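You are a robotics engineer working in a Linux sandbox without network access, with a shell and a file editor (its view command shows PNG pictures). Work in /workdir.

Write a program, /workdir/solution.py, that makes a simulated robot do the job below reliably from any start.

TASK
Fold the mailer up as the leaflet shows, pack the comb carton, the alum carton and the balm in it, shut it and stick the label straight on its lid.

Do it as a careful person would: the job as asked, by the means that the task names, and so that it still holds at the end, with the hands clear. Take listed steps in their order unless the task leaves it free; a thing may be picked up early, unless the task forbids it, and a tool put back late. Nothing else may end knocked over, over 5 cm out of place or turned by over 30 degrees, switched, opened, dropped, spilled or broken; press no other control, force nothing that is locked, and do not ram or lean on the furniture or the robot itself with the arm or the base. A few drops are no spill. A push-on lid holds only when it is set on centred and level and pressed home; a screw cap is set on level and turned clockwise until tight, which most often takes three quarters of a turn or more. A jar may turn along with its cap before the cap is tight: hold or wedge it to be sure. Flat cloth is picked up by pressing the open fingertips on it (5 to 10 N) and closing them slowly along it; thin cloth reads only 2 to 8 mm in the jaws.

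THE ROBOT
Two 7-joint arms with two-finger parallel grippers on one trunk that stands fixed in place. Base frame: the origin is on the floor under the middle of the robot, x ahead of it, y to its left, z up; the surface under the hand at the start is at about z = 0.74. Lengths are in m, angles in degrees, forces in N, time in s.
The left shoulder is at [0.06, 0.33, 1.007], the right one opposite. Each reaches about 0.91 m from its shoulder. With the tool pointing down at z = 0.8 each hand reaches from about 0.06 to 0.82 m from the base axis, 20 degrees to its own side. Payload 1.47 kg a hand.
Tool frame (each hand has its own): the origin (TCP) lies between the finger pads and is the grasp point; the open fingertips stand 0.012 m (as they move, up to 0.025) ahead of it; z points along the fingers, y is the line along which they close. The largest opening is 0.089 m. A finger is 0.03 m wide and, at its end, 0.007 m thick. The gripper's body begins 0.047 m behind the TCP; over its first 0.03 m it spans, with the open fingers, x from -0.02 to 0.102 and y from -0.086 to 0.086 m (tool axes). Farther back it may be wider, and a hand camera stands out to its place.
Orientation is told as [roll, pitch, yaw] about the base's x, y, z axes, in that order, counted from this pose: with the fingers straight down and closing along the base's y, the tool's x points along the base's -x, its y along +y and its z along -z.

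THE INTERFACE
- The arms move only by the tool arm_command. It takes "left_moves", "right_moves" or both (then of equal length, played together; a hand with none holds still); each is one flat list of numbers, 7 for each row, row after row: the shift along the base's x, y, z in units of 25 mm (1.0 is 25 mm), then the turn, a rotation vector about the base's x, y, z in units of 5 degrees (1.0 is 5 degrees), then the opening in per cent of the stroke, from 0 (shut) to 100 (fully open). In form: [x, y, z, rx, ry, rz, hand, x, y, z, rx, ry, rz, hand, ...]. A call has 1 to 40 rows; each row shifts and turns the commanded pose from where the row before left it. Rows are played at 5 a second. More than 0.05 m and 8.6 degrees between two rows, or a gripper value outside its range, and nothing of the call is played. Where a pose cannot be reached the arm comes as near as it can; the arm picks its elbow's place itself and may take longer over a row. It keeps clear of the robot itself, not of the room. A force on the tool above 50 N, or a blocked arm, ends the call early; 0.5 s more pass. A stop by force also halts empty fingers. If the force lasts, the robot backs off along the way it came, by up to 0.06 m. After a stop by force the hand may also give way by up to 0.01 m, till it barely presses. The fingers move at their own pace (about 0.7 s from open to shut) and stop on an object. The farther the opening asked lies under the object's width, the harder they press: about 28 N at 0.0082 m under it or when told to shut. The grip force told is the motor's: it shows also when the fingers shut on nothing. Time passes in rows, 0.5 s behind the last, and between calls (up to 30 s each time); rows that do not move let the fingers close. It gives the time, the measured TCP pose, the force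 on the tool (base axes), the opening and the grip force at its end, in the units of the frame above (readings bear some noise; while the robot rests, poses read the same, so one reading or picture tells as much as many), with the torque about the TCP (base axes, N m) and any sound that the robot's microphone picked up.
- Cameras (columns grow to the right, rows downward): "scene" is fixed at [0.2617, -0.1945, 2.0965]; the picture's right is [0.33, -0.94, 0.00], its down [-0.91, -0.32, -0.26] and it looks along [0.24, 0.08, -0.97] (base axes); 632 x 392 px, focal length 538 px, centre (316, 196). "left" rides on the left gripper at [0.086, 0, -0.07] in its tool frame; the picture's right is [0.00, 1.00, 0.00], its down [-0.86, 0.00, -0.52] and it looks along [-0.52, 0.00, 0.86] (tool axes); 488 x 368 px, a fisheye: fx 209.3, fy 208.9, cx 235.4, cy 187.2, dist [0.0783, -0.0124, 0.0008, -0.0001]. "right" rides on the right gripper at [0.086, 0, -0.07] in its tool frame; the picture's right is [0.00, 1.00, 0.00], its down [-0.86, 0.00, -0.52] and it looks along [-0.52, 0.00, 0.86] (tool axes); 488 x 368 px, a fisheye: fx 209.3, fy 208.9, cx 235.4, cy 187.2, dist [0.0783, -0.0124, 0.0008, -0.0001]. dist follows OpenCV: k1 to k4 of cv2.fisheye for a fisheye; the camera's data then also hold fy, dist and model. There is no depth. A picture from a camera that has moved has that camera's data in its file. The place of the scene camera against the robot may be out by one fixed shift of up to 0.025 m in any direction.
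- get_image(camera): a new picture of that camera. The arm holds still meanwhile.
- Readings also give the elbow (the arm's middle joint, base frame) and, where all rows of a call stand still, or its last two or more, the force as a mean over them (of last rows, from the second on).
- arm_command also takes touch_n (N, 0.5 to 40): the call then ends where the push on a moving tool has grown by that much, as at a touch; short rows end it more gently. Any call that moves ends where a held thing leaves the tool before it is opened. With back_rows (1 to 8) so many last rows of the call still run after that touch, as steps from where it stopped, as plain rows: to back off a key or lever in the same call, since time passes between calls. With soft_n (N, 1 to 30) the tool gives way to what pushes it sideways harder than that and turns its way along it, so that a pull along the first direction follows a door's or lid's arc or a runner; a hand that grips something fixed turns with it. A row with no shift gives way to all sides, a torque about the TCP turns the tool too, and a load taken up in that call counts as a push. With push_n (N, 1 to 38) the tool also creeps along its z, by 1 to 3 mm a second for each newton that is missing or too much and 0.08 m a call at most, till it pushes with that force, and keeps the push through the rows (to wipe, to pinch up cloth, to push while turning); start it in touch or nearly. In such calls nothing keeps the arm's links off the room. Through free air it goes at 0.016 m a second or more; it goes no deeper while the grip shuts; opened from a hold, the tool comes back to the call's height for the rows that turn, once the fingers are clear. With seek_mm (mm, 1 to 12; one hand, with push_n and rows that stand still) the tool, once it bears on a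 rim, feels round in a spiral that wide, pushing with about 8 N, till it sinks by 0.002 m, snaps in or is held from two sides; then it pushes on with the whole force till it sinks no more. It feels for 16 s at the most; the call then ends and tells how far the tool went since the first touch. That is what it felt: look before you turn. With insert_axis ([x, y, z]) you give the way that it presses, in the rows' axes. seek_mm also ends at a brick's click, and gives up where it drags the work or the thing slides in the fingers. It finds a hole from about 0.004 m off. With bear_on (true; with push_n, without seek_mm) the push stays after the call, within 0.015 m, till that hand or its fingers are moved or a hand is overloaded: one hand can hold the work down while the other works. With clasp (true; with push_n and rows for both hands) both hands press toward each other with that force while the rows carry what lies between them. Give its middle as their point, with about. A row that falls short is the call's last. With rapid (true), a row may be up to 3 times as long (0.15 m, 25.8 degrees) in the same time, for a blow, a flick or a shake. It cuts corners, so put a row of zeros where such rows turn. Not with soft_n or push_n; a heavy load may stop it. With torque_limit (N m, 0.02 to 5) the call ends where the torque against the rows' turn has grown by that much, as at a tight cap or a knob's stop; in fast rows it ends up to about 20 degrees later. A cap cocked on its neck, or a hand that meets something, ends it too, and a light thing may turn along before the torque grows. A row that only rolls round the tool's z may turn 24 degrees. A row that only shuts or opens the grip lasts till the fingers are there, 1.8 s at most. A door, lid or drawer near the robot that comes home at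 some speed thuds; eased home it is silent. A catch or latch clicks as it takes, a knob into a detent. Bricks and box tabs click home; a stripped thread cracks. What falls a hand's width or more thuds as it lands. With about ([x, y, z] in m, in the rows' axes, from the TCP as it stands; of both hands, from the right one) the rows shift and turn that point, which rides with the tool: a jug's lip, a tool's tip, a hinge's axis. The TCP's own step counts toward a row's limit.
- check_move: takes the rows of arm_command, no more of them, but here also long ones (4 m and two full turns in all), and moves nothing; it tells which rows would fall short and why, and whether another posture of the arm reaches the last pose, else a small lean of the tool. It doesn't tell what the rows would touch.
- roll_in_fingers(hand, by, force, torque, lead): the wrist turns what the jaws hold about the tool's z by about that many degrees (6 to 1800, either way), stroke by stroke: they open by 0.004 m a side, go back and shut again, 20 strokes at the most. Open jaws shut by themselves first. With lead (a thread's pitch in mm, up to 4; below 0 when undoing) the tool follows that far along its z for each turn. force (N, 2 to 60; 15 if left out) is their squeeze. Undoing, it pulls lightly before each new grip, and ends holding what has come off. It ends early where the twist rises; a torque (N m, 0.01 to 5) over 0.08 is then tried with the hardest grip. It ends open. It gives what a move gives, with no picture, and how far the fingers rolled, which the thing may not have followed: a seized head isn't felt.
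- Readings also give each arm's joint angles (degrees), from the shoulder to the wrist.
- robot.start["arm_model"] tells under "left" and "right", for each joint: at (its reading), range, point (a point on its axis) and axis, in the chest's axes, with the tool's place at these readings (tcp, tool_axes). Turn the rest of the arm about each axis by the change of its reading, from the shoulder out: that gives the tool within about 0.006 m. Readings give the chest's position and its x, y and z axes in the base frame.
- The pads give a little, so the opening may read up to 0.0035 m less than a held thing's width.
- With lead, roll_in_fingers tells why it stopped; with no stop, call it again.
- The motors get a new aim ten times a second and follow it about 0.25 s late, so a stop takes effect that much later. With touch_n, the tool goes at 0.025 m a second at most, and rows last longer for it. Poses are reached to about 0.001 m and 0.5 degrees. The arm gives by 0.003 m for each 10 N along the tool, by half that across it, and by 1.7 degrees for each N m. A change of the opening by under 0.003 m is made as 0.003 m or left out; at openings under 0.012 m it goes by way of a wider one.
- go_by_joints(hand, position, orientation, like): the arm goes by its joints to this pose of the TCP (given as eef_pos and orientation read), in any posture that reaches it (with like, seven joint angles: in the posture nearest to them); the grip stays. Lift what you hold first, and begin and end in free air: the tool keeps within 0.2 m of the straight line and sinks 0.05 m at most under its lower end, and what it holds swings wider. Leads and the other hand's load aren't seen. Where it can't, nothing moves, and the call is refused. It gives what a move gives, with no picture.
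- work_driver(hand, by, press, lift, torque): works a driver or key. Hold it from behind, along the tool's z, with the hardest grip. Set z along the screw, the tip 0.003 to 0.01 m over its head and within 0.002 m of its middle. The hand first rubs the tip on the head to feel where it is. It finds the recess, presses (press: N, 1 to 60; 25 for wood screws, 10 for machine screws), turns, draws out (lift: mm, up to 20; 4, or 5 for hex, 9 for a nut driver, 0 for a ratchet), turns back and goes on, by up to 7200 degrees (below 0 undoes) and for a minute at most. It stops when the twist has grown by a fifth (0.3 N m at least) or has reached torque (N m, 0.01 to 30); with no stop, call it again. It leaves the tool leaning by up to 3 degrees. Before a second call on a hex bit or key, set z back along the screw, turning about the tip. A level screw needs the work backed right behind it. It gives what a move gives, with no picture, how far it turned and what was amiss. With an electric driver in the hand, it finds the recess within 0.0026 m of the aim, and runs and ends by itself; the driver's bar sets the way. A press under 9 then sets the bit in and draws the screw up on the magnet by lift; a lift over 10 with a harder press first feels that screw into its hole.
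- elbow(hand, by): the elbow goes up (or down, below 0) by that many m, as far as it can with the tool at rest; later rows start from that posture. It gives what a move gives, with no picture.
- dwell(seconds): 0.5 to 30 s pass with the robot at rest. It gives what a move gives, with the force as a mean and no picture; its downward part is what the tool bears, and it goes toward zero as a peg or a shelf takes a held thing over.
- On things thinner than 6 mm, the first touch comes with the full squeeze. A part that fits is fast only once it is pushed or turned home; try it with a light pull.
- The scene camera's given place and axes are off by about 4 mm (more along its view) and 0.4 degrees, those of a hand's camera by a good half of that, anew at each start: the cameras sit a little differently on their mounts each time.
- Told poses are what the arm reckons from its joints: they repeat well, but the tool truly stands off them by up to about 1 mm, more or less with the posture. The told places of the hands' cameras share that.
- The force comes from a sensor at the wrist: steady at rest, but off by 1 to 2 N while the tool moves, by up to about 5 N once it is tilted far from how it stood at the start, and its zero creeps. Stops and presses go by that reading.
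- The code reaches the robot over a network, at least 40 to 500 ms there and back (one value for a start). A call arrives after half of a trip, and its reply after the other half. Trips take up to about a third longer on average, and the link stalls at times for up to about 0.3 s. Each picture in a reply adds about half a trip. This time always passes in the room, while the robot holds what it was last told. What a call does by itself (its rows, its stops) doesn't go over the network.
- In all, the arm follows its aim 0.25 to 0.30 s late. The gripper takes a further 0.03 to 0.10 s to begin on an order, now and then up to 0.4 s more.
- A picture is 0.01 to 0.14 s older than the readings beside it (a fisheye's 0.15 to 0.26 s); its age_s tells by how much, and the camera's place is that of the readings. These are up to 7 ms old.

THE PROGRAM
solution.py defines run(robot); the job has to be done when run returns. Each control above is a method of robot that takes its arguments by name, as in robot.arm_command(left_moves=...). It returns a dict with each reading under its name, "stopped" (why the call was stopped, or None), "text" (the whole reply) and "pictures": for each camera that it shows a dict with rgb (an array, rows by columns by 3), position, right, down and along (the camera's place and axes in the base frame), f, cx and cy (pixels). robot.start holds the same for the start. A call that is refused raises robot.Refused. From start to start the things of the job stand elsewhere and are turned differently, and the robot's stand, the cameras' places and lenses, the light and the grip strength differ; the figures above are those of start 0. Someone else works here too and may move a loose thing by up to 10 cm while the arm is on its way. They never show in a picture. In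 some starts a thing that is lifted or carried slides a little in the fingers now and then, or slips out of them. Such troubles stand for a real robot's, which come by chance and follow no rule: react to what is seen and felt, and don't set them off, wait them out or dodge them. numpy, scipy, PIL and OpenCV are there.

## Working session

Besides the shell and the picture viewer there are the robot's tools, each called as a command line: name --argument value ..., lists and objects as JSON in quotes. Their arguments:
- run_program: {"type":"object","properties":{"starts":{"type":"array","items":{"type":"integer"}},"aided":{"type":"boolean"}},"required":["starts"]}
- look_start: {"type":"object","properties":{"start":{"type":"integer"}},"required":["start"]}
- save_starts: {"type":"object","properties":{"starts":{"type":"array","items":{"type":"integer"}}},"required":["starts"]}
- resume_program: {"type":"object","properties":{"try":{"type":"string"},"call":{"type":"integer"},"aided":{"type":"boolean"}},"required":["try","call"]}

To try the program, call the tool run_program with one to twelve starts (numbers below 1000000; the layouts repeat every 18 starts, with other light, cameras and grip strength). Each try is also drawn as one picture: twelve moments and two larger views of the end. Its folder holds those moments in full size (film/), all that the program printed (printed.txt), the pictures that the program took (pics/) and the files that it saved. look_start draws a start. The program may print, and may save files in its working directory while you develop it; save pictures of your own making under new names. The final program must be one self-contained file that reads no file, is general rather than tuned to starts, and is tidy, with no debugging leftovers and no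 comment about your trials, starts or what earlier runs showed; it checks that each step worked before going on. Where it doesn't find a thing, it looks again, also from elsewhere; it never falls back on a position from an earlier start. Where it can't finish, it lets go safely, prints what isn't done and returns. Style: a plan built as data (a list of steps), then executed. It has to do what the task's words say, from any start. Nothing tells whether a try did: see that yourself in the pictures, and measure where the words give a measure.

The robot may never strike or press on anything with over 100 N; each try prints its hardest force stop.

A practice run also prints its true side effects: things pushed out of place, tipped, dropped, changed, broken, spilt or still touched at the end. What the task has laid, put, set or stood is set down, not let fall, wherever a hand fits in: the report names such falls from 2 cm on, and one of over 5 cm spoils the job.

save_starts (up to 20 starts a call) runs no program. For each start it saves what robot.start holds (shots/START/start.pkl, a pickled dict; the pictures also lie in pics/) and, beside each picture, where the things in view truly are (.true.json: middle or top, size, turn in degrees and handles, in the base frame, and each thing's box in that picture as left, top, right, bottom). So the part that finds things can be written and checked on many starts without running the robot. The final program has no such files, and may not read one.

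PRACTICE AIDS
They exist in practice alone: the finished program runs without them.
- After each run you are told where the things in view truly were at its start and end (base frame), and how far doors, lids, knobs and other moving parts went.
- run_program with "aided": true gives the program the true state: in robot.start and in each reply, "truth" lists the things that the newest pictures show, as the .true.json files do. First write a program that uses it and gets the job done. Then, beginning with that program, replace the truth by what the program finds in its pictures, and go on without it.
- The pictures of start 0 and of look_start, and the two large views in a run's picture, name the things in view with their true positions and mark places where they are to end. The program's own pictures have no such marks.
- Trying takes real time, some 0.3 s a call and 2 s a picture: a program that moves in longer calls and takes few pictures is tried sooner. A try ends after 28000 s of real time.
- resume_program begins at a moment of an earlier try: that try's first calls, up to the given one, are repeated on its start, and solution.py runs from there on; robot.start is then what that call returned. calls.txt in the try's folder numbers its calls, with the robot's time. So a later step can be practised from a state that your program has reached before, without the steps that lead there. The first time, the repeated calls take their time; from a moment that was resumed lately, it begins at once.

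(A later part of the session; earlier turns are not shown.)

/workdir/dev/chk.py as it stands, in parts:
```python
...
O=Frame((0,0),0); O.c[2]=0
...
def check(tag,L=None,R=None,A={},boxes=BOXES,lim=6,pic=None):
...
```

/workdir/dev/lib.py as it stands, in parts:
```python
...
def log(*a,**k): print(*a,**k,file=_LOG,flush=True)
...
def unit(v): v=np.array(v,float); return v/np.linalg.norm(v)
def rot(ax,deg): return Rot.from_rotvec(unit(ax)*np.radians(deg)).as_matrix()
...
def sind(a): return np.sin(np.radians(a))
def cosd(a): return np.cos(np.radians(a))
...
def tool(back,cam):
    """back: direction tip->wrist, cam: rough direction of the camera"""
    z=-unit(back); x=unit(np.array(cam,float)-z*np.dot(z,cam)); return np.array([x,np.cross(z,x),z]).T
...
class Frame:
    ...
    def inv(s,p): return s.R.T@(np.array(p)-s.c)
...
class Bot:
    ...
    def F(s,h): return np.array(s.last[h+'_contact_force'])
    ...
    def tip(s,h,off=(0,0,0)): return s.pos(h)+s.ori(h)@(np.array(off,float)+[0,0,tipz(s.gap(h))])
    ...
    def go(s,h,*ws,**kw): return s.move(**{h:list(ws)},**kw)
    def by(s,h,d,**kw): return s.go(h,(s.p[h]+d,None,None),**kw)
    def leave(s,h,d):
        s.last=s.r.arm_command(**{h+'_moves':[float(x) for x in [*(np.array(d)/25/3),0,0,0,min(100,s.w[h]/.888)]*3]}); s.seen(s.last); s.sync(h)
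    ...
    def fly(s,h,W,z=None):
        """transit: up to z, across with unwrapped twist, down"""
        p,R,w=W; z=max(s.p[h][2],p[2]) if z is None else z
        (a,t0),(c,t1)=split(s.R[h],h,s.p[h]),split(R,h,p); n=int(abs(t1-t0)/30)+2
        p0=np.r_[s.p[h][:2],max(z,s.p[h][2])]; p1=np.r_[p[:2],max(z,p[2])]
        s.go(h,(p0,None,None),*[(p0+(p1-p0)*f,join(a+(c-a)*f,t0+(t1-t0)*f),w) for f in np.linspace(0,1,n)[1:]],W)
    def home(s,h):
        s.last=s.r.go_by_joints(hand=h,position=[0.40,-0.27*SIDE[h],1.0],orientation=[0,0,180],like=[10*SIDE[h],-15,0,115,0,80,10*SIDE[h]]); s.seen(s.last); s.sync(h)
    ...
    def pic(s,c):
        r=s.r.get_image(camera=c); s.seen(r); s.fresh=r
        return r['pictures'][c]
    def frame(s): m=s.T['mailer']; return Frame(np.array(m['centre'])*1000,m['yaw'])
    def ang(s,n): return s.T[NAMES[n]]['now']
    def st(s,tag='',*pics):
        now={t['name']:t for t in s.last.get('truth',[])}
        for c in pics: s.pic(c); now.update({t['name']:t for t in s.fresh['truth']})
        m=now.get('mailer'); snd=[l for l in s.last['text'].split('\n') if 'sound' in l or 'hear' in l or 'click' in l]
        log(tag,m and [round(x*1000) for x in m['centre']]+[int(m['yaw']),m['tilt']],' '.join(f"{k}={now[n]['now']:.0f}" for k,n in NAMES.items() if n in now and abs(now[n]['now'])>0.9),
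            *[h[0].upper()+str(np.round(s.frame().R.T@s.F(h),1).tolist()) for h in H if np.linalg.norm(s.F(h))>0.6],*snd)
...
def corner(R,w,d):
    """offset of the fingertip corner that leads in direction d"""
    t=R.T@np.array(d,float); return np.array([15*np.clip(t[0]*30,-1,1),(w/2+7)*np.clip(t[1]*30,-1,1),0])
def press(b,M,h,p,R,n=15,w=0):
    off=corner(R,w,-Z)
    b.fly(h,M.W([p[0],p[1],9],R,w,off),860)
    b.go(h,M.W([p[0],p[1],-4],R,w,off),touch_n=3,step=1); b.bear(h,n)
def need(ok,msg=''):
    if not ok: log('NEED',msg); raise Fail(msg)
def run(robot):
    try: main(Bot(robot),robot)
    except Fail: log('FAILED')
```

```bash
cd /workdir/dev
python - <<'E'
s=open('lib.py').read()
s=s[:s.index('def run(robot):')]
s+='''class Hinge:
    """crease through o; the flat panel runs along d and folds toward up"""
    def __init__(s,o,d,up=Z): s.o=np.array(o,float); s.d=unit(d); s.up=unit(up); s.ax=np.cross(s.d,s.up)
    def along(s,t): return cosd(t)*s.d+sind(t)*s.up
    def into(s,t): return cosd(t)*s.up-sind(t)*s.d
    def at(s,t,r,off=1.5): return s.o+r*s.along(t)-off*s.into(t)
    def turn(s,t,p): return s.o+rot(s.ax,t)@(np.array(p,float)-s.o)
def shove(M,G,t,r,R,w=0,off=1.5): return M.W(G.at(t,r,off),R,w,corner(R,w,G.into(t)))
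def span(a,c,d=5): return np.linspace(a,c,int(abs(c-a)/d)+2)
def blend(t,ts,vs): return np.array([np.interp(t,ts,c) for c in np.array(vs,float).T])
STILL=(None,None,None)
class Count:
    def __init__(s,r): s._r=r; s.n=OFFSET
    def __getattr__(s,k):
        f=getattr(s._r,k)
        if not callable(f) or k=='Refused': return f
        def g(**kw): s.n+=1; return f(**kw)
        return g
def run(robot):
    robot=Count(robot); b=Bot(robot)
    try:
        for f in STAGES: log('==',f.__name__,'from call',robot.n); f(b)
        log('== end at call',robot.n)
    except Fail: log('FAILED at call',robot.n)
'''
open('lib.py','w').write(s)
E
cat > st1.py <<'E'
def start(b):
    for h in H: b.home(h)
    b.pic('scene')
def edge_lift(b,M,h,G,p,out,N,A,cam,name):
    w=50; out=unit(out); R=tool(out*sind(5)+Z*cosd(5),cam); off=np.array([0,w/2*np.sign(R[:,1]@out),0])
    edge=lambda:np.round(M.inv(b.tip(h,off)),1).tolist()
    p=np.array(p,float); b.fly(h,M.W(p+8*out+3*Z,R,w,off),880)
    b.go(h,*[STILL]*8,push_n=4,insert_axis=[0,0,-1]); b.st(f'table {edge()}')
    for k in range(4):
        b.go(h,*[STILL]*6,push_n=N,insert_axis=list(M.R@-out)); b.st(f'push {edge()}')
        if b.F(h)@M.R@out>0.7*N and (np.array(edge())-p)@out<2: break
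    for a,c in zip(A,A[1:]):
        b.by(h,M.R@(G.turn(c,p)-G.turn(a,p)),step=4,push_n=N,insert_axis=list(M.R@rot(G.ax,(a+c)/2)@-out)); b.st(f'up {c} {edge()}'); need(b.ang(name)>c/5)
    b.leave(h,M.R@(out*35-Z*5))
def front(b):
    b.pic('scene'); M=b.frame(); h='right'
    RL=tool([-.6,.1,.8],[0,1,0])
    press(b,M,'left',(-5,36),RL,25); b.st('held','scene'); M=b.frame()
    G=Hinge([32,-43.5,1.5],-Y)
    edge_lift(b,M,h,G,[32,-110,0],-Y,9,[0,12,26,42],X,'fw'); b.st('rel'); need(b.ang('fw')>8); M=b.frame()
    R=tool([0,-sind(35),cosd(35)],X)
    b.go(h,*[M.W(p,R,26,(0,13,0)) for p in [[32,-125,20],[32,-125,6],[32,-107,6]]+[G.at(t,66.5)+[0,4,-6] for t in (20,30,45,60,75)]]); b.st('75')
    b.by(h,M.R@[0,-65,-20]); b.st('rel'); need(b.ang('fw')>25)
    b.leave('left',[0,0,30]); M=b.frame(); press(b,M,'left',(-25,36),RL,25); M=b.frame()
    G=Hinge([40,-43.5,1.5],-Y)
    def W(t): a=np.interp(t,[0,40,90,140],[60,55,15,0]); return shove(M,G,t,57.5,tool([.1,-sind(a),cosd(a)],Y))
    b.fly(h,M.W([40,-125,20],W(30)[1]@np.eye(3) if 0 else tool([.1,-sind(45),cosd(45)],Y),0,(15,0,0)),860)
    b.go(h,*[W(t) for t in span(30,157)],STILL); b.st('over')
    b.go(h,*[W(t) for t in span(157,75,10)]); b.by(h,[0,0,80]); b.st('rel')
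    b.leave('left',[0,0,30]); b.by('left',[0,0,100])
def back(b):
    h='right'; b.fly(h,(np.array([400,-270,1000.]),b.R[h],0)); b.st('','scene'); M=b.frame()
    RL=tool([-.15,-.1,1],-X)
    press(b,M,'left',(-20,-12),RL,25); b.st('held','scene'); M=b.frame()
    G=Hinge([0,43.5,1.5],Y)
    edge_lift(b,M,h,G,[90,180.6,0],[.337,.941,0],6,[0,8,18,30,42],[.941,-.337,0],'bw'); b.st('rel'); need(b.ang('bw')>8); M=b.frame()
def back2(b):
    h='right'; M=b.frame(); G=Hinge([50,43.5,1.5],Y)
    def W(t):
        R=tool(blend(t,[80,125],[[.82,0,.57],[.35,.2,.9]]),[-1,0,1]); r=np.interp(t,[90,125],[168,115])
        return shove(M,G,t,r,R) if t>85 else M.W(G.at(t,r,np.interp(t,[0,40,85],[14,16,8])),R)
    R=W(0)[1]; R=M.R.T@R
    b.fly(h,M.W([100,212,15],R),900); b.go(h,M.W([50,212,15],R)); b.st('under')
    b.go(h,*[W(t) for t in span(12,72)],STILL); b.st('72')
    b.go(h,*[W(t) for t in span(72,25,10)]); b.st('rel')
    b.leave('left',[0,0,30]); b.by('left',[0,0,70]); M=b.frame()
    press(b,M,'left',(-175,0),tool([-.02,0,1],-X),25,55); b.st('held'); M=b.frame()
    for a,c in ((25,90),(90,120),(120,140),(140,156)):
        b.go(h,*[W(t) for t in span(a,c)],STILL); b.st(f'{c}')
    b.go(h,*[W(t) for t in span(156,100,10)],*[W(t) for t in span(100,70,10)]); b.st('rel')
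    b.by(h,M.R@[90,0,0]); b.leave('left',[0,0,30]); b.by('left',[0,0,100]); b.st('done','scene')
E
cat > s/t.py <<'E'
from chk import *
G=Hinge([50,43.5,1.5],Y); M=O
def W(t):
        R=tool(blend(t,[80,125],[[.82,0,.57],[.35,.2,.9]]),[-1,0,1]); r=np.interp(t,[90,125],[168,115])
        return shove(M,G,t,r,R) if t>85 else M.W(G.at(t,r,np.interp(t,[0,40,85],[14,16,8])),R)
RL=tool([-.15,-.1,1],-X); L=O.W([-20,-12,3],RL,0,corner(RL,0,-Z))
out=unit([.337,.941,0]); R=tool(out*sind(5)+Z*cosd(5),[.941,-.337,0])
for t in (0,42): check(f'edge{t}',L,O.W(Hinge([0,43.5,1.5],Y).turn(t,[90,180.6,0]),R,50,[0,25*np.sign(R[:,1]@out),0]),dict(fw=83,bw=t))
for t in (12,40,72): check(str(t),L,W(t),dict(fw=83,bw=t))
RL=tool([-.02,0,1],-X); L=O.W([-175,0,3],RL,55,corner(RL,55,-Z))
for t in (90,105,125,150): check(str(t),L,W(t),dict(fw=83,bw=t))
E
./py s/t.py
```

```text
edge0: l{table:(3.0,tip-),floor:(-0.0,tip-),fw:(-1.1,link-)} r{table:(-0.6,tip-),l:(1.4,tip+),rlw:(-0.0,tip-)} gap((74.2),body,link+) | a101 | a87 | a119 | a79
edge42: l{table:(3.0,tip-),floor:(-0.0,tip-),fw:(-1.1,link-)} r{l:(3.1,tip-),rlw:(0.1,tip-)} gap((57.8),body,link+) | a105 | a97 | a112 | a91
12: l{table:(3.0,tip-),floor:(-0.0,tip-),fw:(-1.1,link-)} r{tf:(-1.5,pad+)} gap((151.1),body,link-) | rlow77 a222 | rlow77 a228 | rlow77 a226 | rlow77 a208
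40: l{table:(3.0,tip-),floor:(-0.0,tip-),fw:(-1.1,link-)} r{tf:(-1.5,tip-)} gap((130.9),body,link-) | a214 | a214 | a214 | a212
72: l{table:(3.0,tip-),floor:(-0.0,tip-),fw:(-1.1,link-)} r{tf:(-1.5,pad-)} gap((80.3),body,tip-) | a172 | a172 | a172 | a172
90: l{table:(2.9,tip+),low:(2.8,tip+),lwt:(0.4,tip+),liw:(-0.1,tip+)} r{tf:(-1.1,pad-)} gap((158.4),bbox,tip-) | a252 | a252 | lj4 a252 | a252
105: l{table:(2.9,tip+),llw:(-1.4,bbox),low:(2.8,tip+),lwt:(0.4,tip+),liw:(-0.1,tip+)} r{l:(-0.0,tip-),tf:(-1.4,pad-)} gap((137.4),bbox,tip+) | a211 | a211 | lj4 a210 | a211
125: l{table:(2.9,tip+),low:(2.8,tip+),lwt:(0.4,tip+),liw:(-0.1,tip+)} r{l:(0.0,tip-)} gap((99.3),flange,cam) | a166 | a166 | lj4 a164 | a166
150: l{table:(2.9,tip+),low:(2.8,tip+),lwt:(0.4,tip+),liw:(-0.1,tip+)} r{fw:(-1.4,tip-),l:(0.0,tip-)} gap((91.3),bbox,cam) | a170 | a170 | lj4 a161 | a170
```

```bash
cd /workdir/dev; python - <<'E'
s=open('st1.py').read()
s=s.replace("RL=tool([-.15,-.1,1],-X)","RL=tool([-.2,0,1],-X)").replace("(-20,-12)","(-25,2)").replace("(-175,0),tool([-.02,0,1],-X),25,55","(-190,0),tool([-.15,0,1],-X),25,52").replace("[168,115]","[168,105]")
s=s.replace("W(30)[1]@np.eye(3) if 0 else ","")
open('st1.py','w').write(s)
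E
cat > mk <<'E'
#!/bin/bash
# mk OFFSET stage,stage
cd /workdir/dev; (cat lib.py st[0-9].py; echo "OFFSET=$1; STAGES=[$2]") > ../solution.py; python -m py_compile ../solution.py
E
./mk 0 start,front,back,back2
```

```text
(no output)
```

run_program --starts '[17]' --aided true

```text
start 17: the program ran to its end; ended at 80 s after 35 calls; force stops 0; side effects: order box is still touched; picture: runs/020_start17/film.png
truly, at the start (base frame, m): mailer middle [0.523, 0.006, 0.741], turned -84.0 degrees; comb carton middle [0.725, 0.213, 0.748], turned 43.0 degrees; mailer inside top [0.527, 0.006, 0.743], turned -84.0 degrees; alum carton middle [0.626, 0.296, 0.748], turned 26.0 degrees; balm middle [0.421, 0.208, 0.748], turned -79.0 degrees; label middle [0.534, -0.373, 0.815], turned -97.0 degrees; mailer left inner wall middle [0.505, 0.192, 0.741], turned to -0.0 degrees (shut 90.0, open 0.0); mailer left wall top middle [0.508, 0.157, 0.741], turned to -0.0 degrees (shut 90.0, open 0.0); mailer left outer wall middle [0.512, 0.121, 0.741], turned to -0.0 degrees (shut 90.0, open 0.0); mailer left front ear middle [0.44, 0.097, 0.741], turned to -0.0 degrees (shut 90.0, open 0.0); mailer left back ear middle [0.587, 0.112, 0.741], turned to 0.0 degrees (shut 90.0, open 0.0); mailer right front ear middle [0.459, -0.1, 0.741], turned to -0.0 degrees (shut 90.0, open 0.0); mailer front wall middle [0.448, -0.002, 0.741], turned to 0.0 degrees (shut 90.0, open 0.0); mailer left lid wing middle [0.662, 0.116, 0.741], turned to 0.0 degrees (shut 90.0, open 0.0); mailer right outer wall middle [0.535, -0.109, 0.741], turned to -0.0 degrees (shut 90.0, open 0.0); mailer right wall top middle [0.539, -0.145, 0.741], turned to -0.0 degrees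 (shut 90.0, open 0.0)
truly, at the end (base frame, m): mailer middle [0.531, 0.003, 0.741], turned -82.0 degrees; comb carton middle [0.725, 0.213, 0.748], turned 43.0 degrees; mailer inside top [0.535, 0.003, 0.743], turned -82.0 degrees; alum carton middle [0.626, 0.296, 0.748], turned 26.0 degrees; balm middle [0.421, 0.208, 0.748], turned -79.0 degrees; label middle [0.534, -0.373, 0.815], turned -97.0 degrees; mailer front wall middle [0.48, -0.004, 0.773], turned to 75.6 degrees (shut 90.0, open 0.0); mailer back wall middle [0.607, 0.013, 0.741], turned to 0.0 degrees (shut 90.0, open 0.0); mailer left front ear middle [0.464, 0.093, 0.771], turned to -8.7 degrees (shut 90.0, open 0.0); mailer left outer wall middle [0.516, 0.118, 0.741], turned to 0.0 degrees (shut 90.0, open 0.0); mailer left back ear middle [0.591, 0.111, 0.742], turned to 0.1 degrees (shut 90.0, open 0.0); mailer right front ear middle [0.491, -0.102, 0.771], turned to -8.7 degrees (shut 90.0, open 0.0); mailer right outer wall middle [0.547, -0.112, 0.741], turned to 0.0 degrees (shut 90.0, open 0.0); mailer right back ear middle [0.618, -0.085, 0.742], turned to 0.2 degrees (shut 90.0, open 0.0); mailer left wall top middle [0.511, 0.153, 0.742], turned to -0.0 degrees (shut 90.0, open 0.0); mailer right lid wing middle [0.692, -0.072, 0.742], turned to 0.1 degrees (shut 90.0, open 0.0)
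truly, parts that move: mailer left inner wall turns from 90 (shut) to 0 (open) degrees: -0 at the start, -0 to -0 on the way, -0 at the end; mailer left wall top turns from 90 (shut) to 0 (open) degrees: -0 at the start, -0 to -0 on the way, -0 at the end; mailer left outer wall turns from 90 (shut) to 0 (open) degrees: -0 at the start, -0 to 0.2 on the way, 0 at the end; mailer left front ear turns from 90 (shut) to 0 (open) degrees: -0 at the start, -24.1 to -0 on the way, -8.7 at the end; mailer left back ear turns from 90 (shut) to 0 (open) degrees: 0 at the start, 0 to 0.1 on the way, 0.1 at the end; mailer right front ear turns from 90 (shut) to 0 (open) degrees: -0 at the start, -24.1 to -0 on the way, -8.7 at the end; mailer front wall turns from 90 (shut) to 0 (open) degrees: 0 at the start, 0 to 145.7 on the way, 75.6 at the end; mailer left lid wing turns from 90 (shut) to 0 (open) degrees: 0 at the start, 0 to 0 on the way, 0 at the end
```

```bash
cd /workdir; dev/last 1 220
```

```text
/workdir/runs/020_start17
== start from call 0
== front from call 3
held [525, 5, 741, -84, 0]  L[-5.3, -8.5, 24.7]
table [32.4, -116.8, 0.3] [526, 5, 741, -84, 0]  L[-4.6, -7.3, 24.0] R[1.6, -1.2, 4.5]
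push [31.4, -108.4, 0.2] [526, 5, 741, -84, 0]  L[-4.3, -7.1, 23.8] R[-0.3, -3.5, 4.5]
push [31.6, -106.0, 0.2] [526, 5, 741, -84, 0]  L[-3.9, -6.3, 23.3] R[1.9, -8.6, 5.3]
up 12 [33.2, -103.2, 9.6] [528, 4, 741, -84, 0] fw=8 L[-2.5, -4.9, 23.7] R[0.7, -6.3, -1.8]
up 26 [33.9, -97.3, 23.6] [530, 4, 741, -84, 0] fw=21 L[-1.7, -2.5, 23.8] R[2.3, -9.4, -1.0]
up 42 [34.0, -86.6, 40.7] [530, 4, 741, -84, 0] fw=39 L[-1.1, -1.6, 24.6] R[3.3, -9.6, 3.1]
rel [530, 4, 741, -84, 0] fw=14 L[-1.1, -1.9, 24.9] R[0.4, -0.2, -0.5]
75 [530, 4, 742, -84, 0] fw=75 L[-1.6, -2.4, 25.6] R[1.1, -3.8, -2.6]
rel [530, 4, 741, -84, 0] fw=35 L[-1.4, -2.0, 25.0] R[1.1, -1.1, 0.0]
over [531, 3, 741, -83, 0] fw=146 lfe=-24 rfe=-24 L[-4.2, -5.3, 25.9] R[3.8, -12.4, 16.9]
rel [531, 3, 741, -83, 0] fw=76 lfe=-9 rfe=-9 L[-2.8, -3.6, 23.2] R[1.9, -0.6, -0.4]
== back from call 28
 [529, 4, 742, -82, 0] fw=76 lfe=-9 rfe=-9 L[0.1, -1.0, 0.0] R[1.3, -0.7, -0.5]
held [531, 3, 741, -82, 0] fw=76 lfe=-9 rfe=-9 L[-4.9, -7.2, 24.8] R[1.3, -0.7, -0.5]
SHORT right 113.4 1.7 ['right hand out of reach, approached as far as the arm can: row 17 (row 17: the arm is stretched; short by 0.005 m and 1.0 degrees)']
  l [531.5, 18.7, 768.6] [0.1, -11.4, -81.8] F [-7.9, 4.1, 25.1] w 0.0 [39.2, 30.9, -7.9, 112.4, 24.5, 31.7, 110.5]
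  r [700.7, -58.6, 881.0] [4.6, -0.4, 79.9] F [-0.2, -0.5, -0.3] w 50.5 [27.9, 70.1, -30.8, 22.9, 31.2, 93.9, 116.5]
FAILED at call 35
```

```bash
cd /workdir/dev; python - <<'E'
s=open('st1.py').read()
s=s.replace("""    b.pic('scene')
def edge_lift""","""    b.pic('scene'); M=b.frame(); N=Frame(M.c+[-40,0,0],-92); R=tool(Z,Y); h='left'
    b.fly(h,M.W([0,0,6],R,88),860); b.go(h,*[STILL]*8,push_n=8); b.st('on')
    b.go(h,(b.p[h]+N.c-M.c,rot(Z,N.yaw-M.yaw)@b.R[h],None),step=10,ang=3); b.leave(h,[0,0,30]); b.st('dragged')
def edge_lift""")
s=s.replace("RL=tool([-.6,.1,.8],[0,1,0])","RL=tool([-.6,-.06,.8],[0,1,0])").replace("(-5,36)","(-5,33)")
s=s.replace("    b.leave('left',[0,0,30]); M=b.frame(); press(b,M,'left',(-25,36),RL,25); M=b.frame()\n","    M=b.frame()\n")
s=s.replace("span(30,157)","span(30,155)").replace("span(157,75,10)","span(155,75,10)").replace("off),880)","off),850)")
s=s.replace("Hinge([40,-43.5,1.5],-Y)","Hinge([45,-43.5,1.5],-Y)").replace("tool([.1,-sind(a),cosd(a)],Y)","tool([.2,-sind(a),cosd(a)],Y)")
open('st1.py','w').write(s)
E
./mk 0 start,front,back,back2; cat > s/t.py <<'E'
from chk import *
RL=tool([-.6,-.06,.8],[0,1,0]); L=O.W([-5,33,3],RL,0,corner(RL,0,-Z)); G=Hinge([45,-43.5,1.5],-Y)
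for t in (90,120,140,155):
    a=np.interp(t,[0,40,90,140],[60,55,15,0]); check(str(t),L,shove(O,G,t,57.5,tool([.2,-sind(a),cosd(a)],Y)),dict(fw=t),lim=12)
E
./py s/t.py
```

```text
90: l{table:(3.0,tip-),floor:(0.0,tip-),bw:(0.5,tip-)} r{fw:(-0.0,tip-)} gap((78.9),body,body) | rj4 a112 | a123 | a112 | a131
120: l{table:(3.0,tip-),floor:(0.0,tip-),bw:(0.5,tip-)} r{fw:(0.0,tip+)} gap((40.7),body,body) | a87 | a107 | a87 | a117
140: l{table:(3.0,tip-),floor:(0.0,tip-),fw:(11.7,body),bw:(0.5,tip-)} r{fw:(-0.0,tip+)} gap((21.6),body,body) | a85 | a106 | a84 | a106
155: l{table:(3.0,tip-),floor:(0.0,tip-),fw:(7.0,body),bw:(0.5,tip-),lfe:(10.0,body)} r{fw:(-0.0,tip+)} gap((12.4),body,body) | a87 | a100 | a86 | a100
```

run_program --starts '[17]' --aided true

```text
start 17: the program ran to its end; ended at 96 s after 43 calls; force stops 0; side effects: order box is still touched; picture: runs/021_start17/film.png
truly, at the start (base frame, m): mailer middle [0.523, 0.006, 0.741], turned -84.0 degrees; comb carton middle [0.725, 0.213, 0.748], turned 43.0 degrees; mailer inside top [0.527, 0.006, 0.743], turned -84.0 degrees; alum carton middle [0.626, 0.296, 0.748], turned 26.0 degrees; balm middle [0.421, 0.208, 0.748], turned -79.0 degrees; label middle [0.534, -0.373, 0.815], turned -97.0 degrees; mailer left inner wall middle [0.505, 0.192, 0.741], turned to -0.0 degrees (shut 90.0, open 0.0); mailer left wall top middle [0.508, 0.157, 0.741], turned to -0.0 degrees (shut 90.0, open 0.0); mailer left outer wall middle [0.512, 0.121, 0.741], turned to -0.0 degrees (shut 90.0, open 0.0); mailer left front ear middle [0.44, 0.097, 0.741], turned to -0.0 degrees (shut 90.0, open 0.0); mailer left back ear middle [0.587, 0.112, 0.741], turned to 0.0 degrees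 (shut 90.0, open 0.0); mailer right front ear middle [0.459, -0.1, 0.741], turned to -0.0 degrees (shut 90.0, open 0.0); mailer front wall middle [0.448, -0.002, 0.741], turned to 0.0 degrees (shut 90.0, open 0.0); mailer left lid wing middle [0.662, 0.116, 0.741], turned to 0.0 degrees (shut 90.0, open 0.0); mailer right outer wall middle [0.535, -0.109, 0.741], turned to -0.0 degrees (shut 90.0, open 0.0); mailer right wall top middle [0.539, -0.145, 0.741], turned to -0.0 degrees (shut 90.0, open 0.0)
truly, at the end (base frame, m): mailer middle [0.501, 0.002, 0.741], turned -87.0 degrees; comb carton middle [0.725, 0.213, 0.748], turned 43.0 degrees; mailer inside top [0.505, 0.002, 0.743], turned -87.0 degrees; alum carton middle [0.626, 0.296, 0.748], turned 26.0 degrees; balm middle [0.421, 0.208, 0.748], turned -79.0 degrees; label middle [0.534, -0.373, 0.815], turned -97.0 degrees; mailer front wall middle [0.45, 0.0, 0.773], turned to 76.5 degrees (shut 90.0, open 0.0); mailer back wall middle [0.577, 0.006, 0.746], turned to 7.4 degrees (shut 90.0, open 0.0); mailer right lid wing middle [0.654, -0.086, 0.754], turned to 1.2 degrees (shut 90.0, open 0.0); mailer left front ear middle [0.442, 0.098, 0.77], turned to -13.1 degrees (shut 90.0, open 0.0); mailer left outer wall middle [0.496, 0.118, 0.742], turned to 0.0 degrees (shut 90.0, open 0.0); mailer left back ear middle [0.571, 0.104, 0.746], turned to 0.6 degrees (shut 90.0, open 0.0); mailer right front ear middle [0.451, -0.098, 0.77], turned to -13.1 degrees (shut 90.0, open 0.0); mailer right back ear middle [0.58, -0.093, 0.745], turned to 0.1 degrees (shut 90.0, open 0.0); mailer lid middle [0.651, 0.009, 0.754], turned to -1.8 degrees (shut 90.0, open 0.0); mailer right outer wall middle [0.507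, -0.114, 0.742], turned to 0.0 degrees (shut 90.0, open 0.0)
truly, parts that move: mailer left inner wall turns from 90 (shut) to 0 (open) degrees: -0 at the start, -0 to -0 on the way, -0 at the end; mailer left wall top turns from 90 (shut) to 0 (open) degrees: -0 at the start, -0 to -0 on the way, -0 at the end; mailer left outer wall turns from 90 (shut) to 0 (open) degrees: -0 at the start, -0 to 0.8 on the way, 0 at the end; mailer left front ear turns from 90 (shut) to 0 (open) degrees: -0 at the start, -29.3 to 0.2 on the way, -13.1 at the end; mailer left back ear turns from 90 (shut) to 0 (open) degrees: 0 at the start, 0 to 0.7 on the way, 0.6 at the end; mailer right front ear turns from 90 (shut) to 0 (open) degrees: -0 at the start, -29.3 to -0 on the way, -13.1 at the end; mailer front wall turns from 90 (shut) to 0 (open) degrees: 0 at the start, 0 to 148 on the way, 76.5 at the end; mailer left lid wing turns from 90 (shut) to 0 (open) degrees: 0 at the start, 0 to 0.1 on the way, 0.1 at the end
```

```bash
cd /workdir; dev/last 1 220
```

```text
/workdir/runs/021_start17
== start from call 0
on [524, 6, 741, -84, 0]  L[-0.4, -1.8, 7.0]
dragged [496, 5, 742, -88, 0] 
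== front from call 7
held [497, 4, 741, -88, 0]  L[-5.8, -7.9, 24.5] R[0.5, -0.4, -0.5]
table [31.5, -117.5, 0.3] [497, 4, 741, -88, 0]  L[-4.9, -6.9, 24.0] R[1.8, -1.7, 4.1]
push [30.8, -108.9, 0.3] [497, 4, 741, -88, 0]  L[-4.7, -6.5, 23.7] R[-0.1, -3.6, 5.4]
push [30.8, -106.5, 0.2] [497, 4, 741, -88, 0]  L[-4.4, -6.0, 23.5] R[0.5, -8.2, 5.0]
up 12 [32.8, -103.7, 10.0] [500, 3, 743, -87, 2] fw=5 bw=2 L[-3.5, -4.2, 24.1] R[2.0, -6.6, -1.3]
up 26 [33.3, -98.5, 23.3] [502, 3, 744, -87, 3] fw=13 bw=3 L[-2.4, -1.2, 24.4] R[2.0, -11.0, -0.3]
up 42 [33.2, -86.8, 40.8] [503, 3, 742, -87, 0] fw=38 L[-1.9, -0.2, 23.5] R[3.1, -7.9, 0.9]
rel [503, 3, 741, -87, 0] fw=14 L[-1.8, -0.1, 23.8] R[0.4, -0.2, -0.5]
75 [503, 3, 744, -87, 4] fw=70 bw=4 L[-2.2, -0.3, 24.6] R[1.6, -4.4, -0.6]
rel [503, 3, 741, -87, 0] fw=32 L[-1.9, 0.1, 23.7] R[0.9, -0.7, -0.2]
over [503, 2, 741, -87, 0] fw=148 lfe=-29 rfe=-29 L[-1.4, -0.6, 24.8] R[2.6, -9.1, 10.4]
rel [503, 2, 741, -87, 0] fw=77 lfe=-13 rfe=-13 L[-2.5, -1.3, 25.7] R[1.4, -0.3, -0.3]
== back from call 28
 [500, 3, 742, -87, 0] fw=76 lfe=-13 rfe=-13 L[0.1, -1.0, 0.0] R[1.8, -0.7, -0.2]
held [501, 3, 741, -87, 0] fw=76 lfe=-13 rfe=-13 L[-5.3, -7.9, 24.4] R[1.9, -0.3, 0.0]
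table [93.4, 191.2, 0.5] [501, 3, 741, -87, 0] fw=76 lfe=-13 rfe=-13 L[-4.7, -7.1, 23.7] R[0.6, 0.2, 3.9]
push [91.3, 183.7, 1.0] [501, 2, 741, -87, 0] fw=76 lfe=-13 rfe=-13 L[-4.7, -7.0, 23.7] R[0.6, 1.8, 3.0]
push [89.6, 179.5, 1.0] [501, 2, 741, -87, 0] fw=76 lfe=-13 rfe=-13 L[-4.5, -7.1, 24.1] R[-0.3, 6.8, 1.2]
up 8 [89.8, 178.0, 18.2] [501, 2, 741, -87, 0] fw=76 bw=5 l=4 lfe=-13 rfe=-13 rlw=3 L[-4.5, -7.0, 23.7] R[1.0, 6.4, -0.3]
up 18 [90.2, 172.5, 40.5] [501, 2, 741, -87, 0] fw=76 bw=12 l=9 lfe=-13 rfe=-13 rlw=4 L[-4.3, -7.0, 23.6] R[0.7, 5.4, -0.3]
up 30 [90.3, 160.9, 67.2] [501, 2, 741, -87, 0] fw=76 bw=21 l=13 lfe=-13 rfe=-13 rlw=4 L[-4.4, -6.9, 23.8] R[1.7, 5.3, 0.3]
up 42 [90.4, 144.3, 91.0] [501, 2, 741, -87, 0] fw=76 bw=33 l=13 lfe=-13 rfe=-13 rlw=4 L[-4.3, -6.7, 23.3] R[2.7, 5.1, 1.8]
rel [501, 2, 741, -87, 0] fw=76 bw=7 l=-2 lfe=-13 rfe=-13 rlw=1 L[-4.1, -6.8, 23.8] R[0.0, 0.1, -0.7]
NEED 
FAILED at call 43
```

```bash
cd /workdir; ls; ls dev dev/s runs | head -120; cat dev/lib.py
```

```text
__pycache__
dev
pics
runs
shots
solution.py
start0
dev:
cam.py
chk.py
e1.py
e2.py
e3.py
e4.py
e5.py
e6.py
e7.py
f1.py
geo.py
last
lib.py
lib0.py
mk
py
s
st1.py
und.py

dev/s:
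t.py

runs:
002_start2
003_start1
004_start17
005_start17
006_start17
007_start17
008_start17
009_start17
010_start17
011_start17
012_start17
013_start12
014_start17
015_start17
016_start17
017_start17
018_start17
019_start17
020_start17
021_start17
import numpy as np, cv2
from scipy.spatial.transform import Rotation as Rot
_LOG=open('log.txt','w')
def log(*a,**k): print(*a,**k,file=_LOG,flush=True)
R0=np.diag([-1.,1.,-1.]); X,Y,Z=np.eye(3); H=('left','right'); SIDE={'left':-1,'right':1}
def unit(v): v=np.array(v,float); return v/np.linalg.norm(v)
def rot(ax,deg): return Rot.from_rotvec(unit(ax)*np.radians(deg)).as_matrix()
def rpy2R(o): return Rot.from_euler('xyz',o,degrees=True).as_matrix()@R0
def R2rpy(R): return Rot.from_matrix(R@R0.T).as_euler('xyz',degrees=True)
def sind(a): return np.sin(np.radians(a))
def cosd(a): return np.cos(np.radians(a))
def tipz(w): return 55*np.sqrt(1-((w/2-9)/55)**2)-29.9
def tool(back,cam):
    """back: direction tip->wrist, cam: rough direction of the camera"""
    z=-unit(back); x=unit(np.array(cam,float)-z*np.dot(z,cam)); return np.array([x,np.cross(z,x),z]).T
def split(R,h,p):
    b=-R[:,2]; ax=np.cross(Z,b); n=np.linalg.norm(ax)
    sw=ax/n*np.arctan2(n,b[2]) if n>1e-9 else np.zeros(3)
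    x=Rot.from_rotvec(-sw).apply(R[:,0]); t=np.degrees(np.arctan2(-x[1],-x[0]))
    d=p+b*247-[60,-330*SIDE[h],0]; lo=np.degrees(np.arctan2(d[1],d[0]))-360
    return sw,(t-lo)%360+lo
def join(sw,t): return Rot.from_rotvec(sw).as_matrix()@rot(Z,t)@R0
class Fail(Exception): pass
class Frame:
    def __init__(s,c,yaw): s.c=np.array([c[0],c[1],740.]); s.R=rot(Z,yaw); s.yaw=yaw
    def P(s,p): return s.c+s.R@np.array(p,float)
    def inv(s,p): return s.R.T@(np.array(p)-s.c)
    def W(s,p,R,w=0,off=(0,0,0)):
        Rw=s.R@R
        return (s.P(p)-Rw@(np.array(off,float)+[0,0,tipz(w)]),Rw,w)
class Bot:
    def __init__(s,robot):
        s.r=robot; s.last=robot.start; s.p={}; s.R={}; s.w={}; s.T={}; s.seen(robot.start)
        for h in H: s.sync(h); s.w[h]=s.gap(h) if s.gap(h)>4 else 0
    def seen(s,r):
        for t in r.get('truth',[]): s.T[t['name']]=t
    def pos(s,h): return np.array(s.last[h+'_eef_pos'])*1000
    def ori(s,h): return rpy2R(s.last[h+'_orientation'])
    def F(s,h): return np.array(s.last[h+'_contact_force'])
    def gap(s,h): return min(88.8,s.last[h+'_opening']*1000)
    def sync(s,h): s.p[h]=s.pos(h); s.R[h]=s.ori(h)
    def tip(s,h,off=(0,0,0)): return s.pos(h)+s.ori(h)@(np.array(off,float)+[0,0,tipz(s.gap(h))])
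    def notes(s): return [l for l in s.last['text'].split('\n') if ':' not in l[:28] and 'joints allow' not in l and l.strip()]
    def move(s,step=40,ang=8.,left=None,right=None,soft=False,**kw):
        paths={h:w for h,w in (('left',left),('right',right)) if w}
        cur={h:(s.p[h],s.R[h],s.w[h]) for h in paths}; out={h:[] for h in paths}
        for i in range(len(next(iter(paths.values())))):
            tg={}; k=1
            for h in paths:
                p,R,w=[c if x is None else x for x,c in zip(paths[h][i],cur[h])]
                d=np.array(p,float)-cur[h][0]; rv=Rot.from_matrix(R@cur[h][1].T).as_rotvec(degrees=True)
                tg[h]=(np.array(p,float),R,w,d,rv); k=max(k,int(np.ceil(np.linalg.norm(d)/step-1e-6)),int(np.ceil(np.linalg.norm(rv)/ang-1e-6)))
            for h in paths:
                p,R,w,d,rv=tg[h]; out[h]+=[[*(d/k/25),*(rv/k/5),min(100,w/0.888)]]*k; cur[h]=(p,R,w)
        for a in range(0,len(next(iter(out.values()))),40):
            s.last=s.r.arm_command(**{h+'_moves':[float(x) for r in out[h][a:a+40] for x in r] for h in out},**kw); s.seen(s.last)
            if s.last['stopped']: break
        for h in paths: s.p[h],s.R[h],s.w[h]=cur[h]
        if s.last['stopped']:
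            for h in paths: s.sync(h)
            if 'touch_n' not in kw: log('STOP',s.last['stopped'][:200]); s.say(); raise Fail()
        for h in paths:
            if 'push_n' in kw: s.sync(h)
            e=np.linalg.norm(s.pos(h)-s.p[h]); a=np.degrees(Rot.from_matrix(s.ori(h)@s.R[h].T).magnitude())
            if e>10 or a>4:
                log('SHORT',h,round(e,1),round(a,1),s.notes()); s.say(); s.sync(h)
                if not soft: raise Fail()
        return s.last
    def go(s,h,*ws,**kw): return s.move(**{h:list(ws)},**kw)
    def by(s,h,d,**kw): return s.go(h,(s.p[h]+d,None,None),**kw)
    def leave(s,h,d):
        s.last=s.r.arm_command(**{h+'_moves':[float(x) for x in [*(np.array(d)/25/3),0,0,0,min(100,s.w[h]/.888)]*3]}); s.seen(s.last); s.sync(h)
    def grip(s,h,w): return s.go(h,(None,None,w))
    def fly(s,h,W,z=None):
        """transit: up to z, across with unwrapped twist, down"""
        p,R,w=W; z=max(s.p[h][2],p[2]) if z is None else z
        (a,t0),(c,t1)=split(s.R[h],h,s.p[h]),split(R,h,p); n=int(abs(t1-t0)/30)+2
        p0=np.r_[s.p[h][:2],max(z,s.p[h][2])]; p1=np.r_[p[:2],max(z,p[2])]
        s.go(h,(p0,None,None),*[(p0+(p1-p0)*f,join(a+(c-a)*f,t0+(t1-t0)*f),w) for f in np.linspace(0,1,n)[1:]],W)
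    def home(s,h):
        s.last=s.r.go_by_joints(hand=h,position=[0.40,-0.27*SIDE[h],1.0],orientation=[0,0,180],like=[10*SIDE[h],-15,0,115,0,80,10*SIDE[h]]); s.seen(s.last); s.sync(h)
    def bear(s,h,n): s.go(h,*[(None,None,None)]*6,push_n=n,bear_on=True,insert_axis=[0,0,-1])
    def say(s):
        for h in H: log(' ',h[0],np.round(s.pos(h),1).tolist(),s.last[h+'_orientation'],'F',s.last[h+'_contact_force'],'w',s.gap(h),s.last[h+'_joint angles'])
    def pic(s,c):
        r=s.r.get_image(camera=c); s.seen(r); s.fresh=r
        return r['pictures'][c]
    def frame(s): m=s.T['mailer']; return Frame(np.array(m['centre'])*1000,m['yaw'])
    def ang(s,n): return s.T[NAMES[n]]['now']
    def st(s,tag='',*pics):
        now={t['name']:t for t in s.last.get('truth',[])}
        for c in pics: s.pic(c); now.update({t['name']:t for t in s.fresh['truth']})
        m=now.get('mailer'); snd=[l for l in s.last['text'].split('\n') if 'sound' in l or 'hear' in l or 'click' in l]
        log(tag,m and [round(x*1000) for x in m['centre']]+[int(m['yaw']),m['tilt']],' '.join(f"{k}={now[n]['now']:.0f}" for k,n in NAMES.items() if n in now and abs(now[n]['now'])>0.9),
            *[h[0].upper()+str(np.round(s.frame().R.T@s.F(h),1).tolist()) for h in H if np.linalg.norm(s.F(h))>0.6],*snd)
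NAMES={'fw':'mailer front wall','bw':'mailer back wall','l':'mailer lid','tf':'mailer tuck flap'}
for _s in H:
    for _k,_n in dict(fe='front ear',be='back ear',lw='lid wing',ow='outer wall',wt='wall top',iw='inner wall').items(): NAMES[_s[0]+_k]=f'mailer {_s} {_n}'
def corner(R,w,d):
    """offset of the fingertip corner that leads in direction d"""
    t=R.T@np.array(d,float); return np.array([15*np.clip(t[0]*30,-1,1),(w/2+7)*np.clip(t[1]*30,-1,1),0])
def press(b,M,h,p,R,n=15,w=0):
    off=corner(R,w,-Z)
    b.fly(h,M.W([p[0],p[1],9],R,w,off),860)
    b.go(h,M.W([p[0],p[1],-4],R,w,off),touch_n=3,step=1); b.bear(h,n)
def need(ok,msg=''):
    if not ok: log('NEED',msg); raise Fail(msg)
class Hinge:
    """crease through o; the flat panel runs along d and folds toward up"""
    def __init__(s,o,d,up=Z): s.o=np.array(o,float); s.d=unit(d); s.up=unit(up); s.ax=np.cross(s.d,s.up)
    def along(s,t): return cosd(t)*s.d+sind(t)*s.up
    def into(s,t): return cosd(t)*s.up-sind(t)*s.d
    def at(s,t,r,off=1.5): return s.o+r*s.along(t)-off*s.into(t)
    def turn(s,t,p): return s.o+rot(s.ax,t)@(np.array(p,float)-s.o)
def shove(M,G,t,r,R,w=0,off=1.5): return M.W(G.at(t,r,off),R,w,corner(R,w,G.into(t)))
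def span(a,c,d=5): return np.linspace(a,c,int(abs(c-a)/d)+2)
def blend(t,ts,vs): return np.array([np.interp(t,ts,c) for c in np.array(vs,float).T])
STILL=(None,None,None)
class Count:
    def __init__(s,r): s._r=r; s.n=OFFSET
    def __getattr__(s,k):
        f=getattr(s._r,k)
        if not callable(f) or k=='Refused': return f
        def g(**kw): s.n+=1; return f(**kw)
        return g
def run(robot):
    robot=Count(robot); b=Bot(robot)
    try:
        for f in STAGES: log('==',f.__name__,'from call',robot.n); f(b)
        log('== end at call',robot.n)
    except Fail: log('FAILED at call',robot.n)
```

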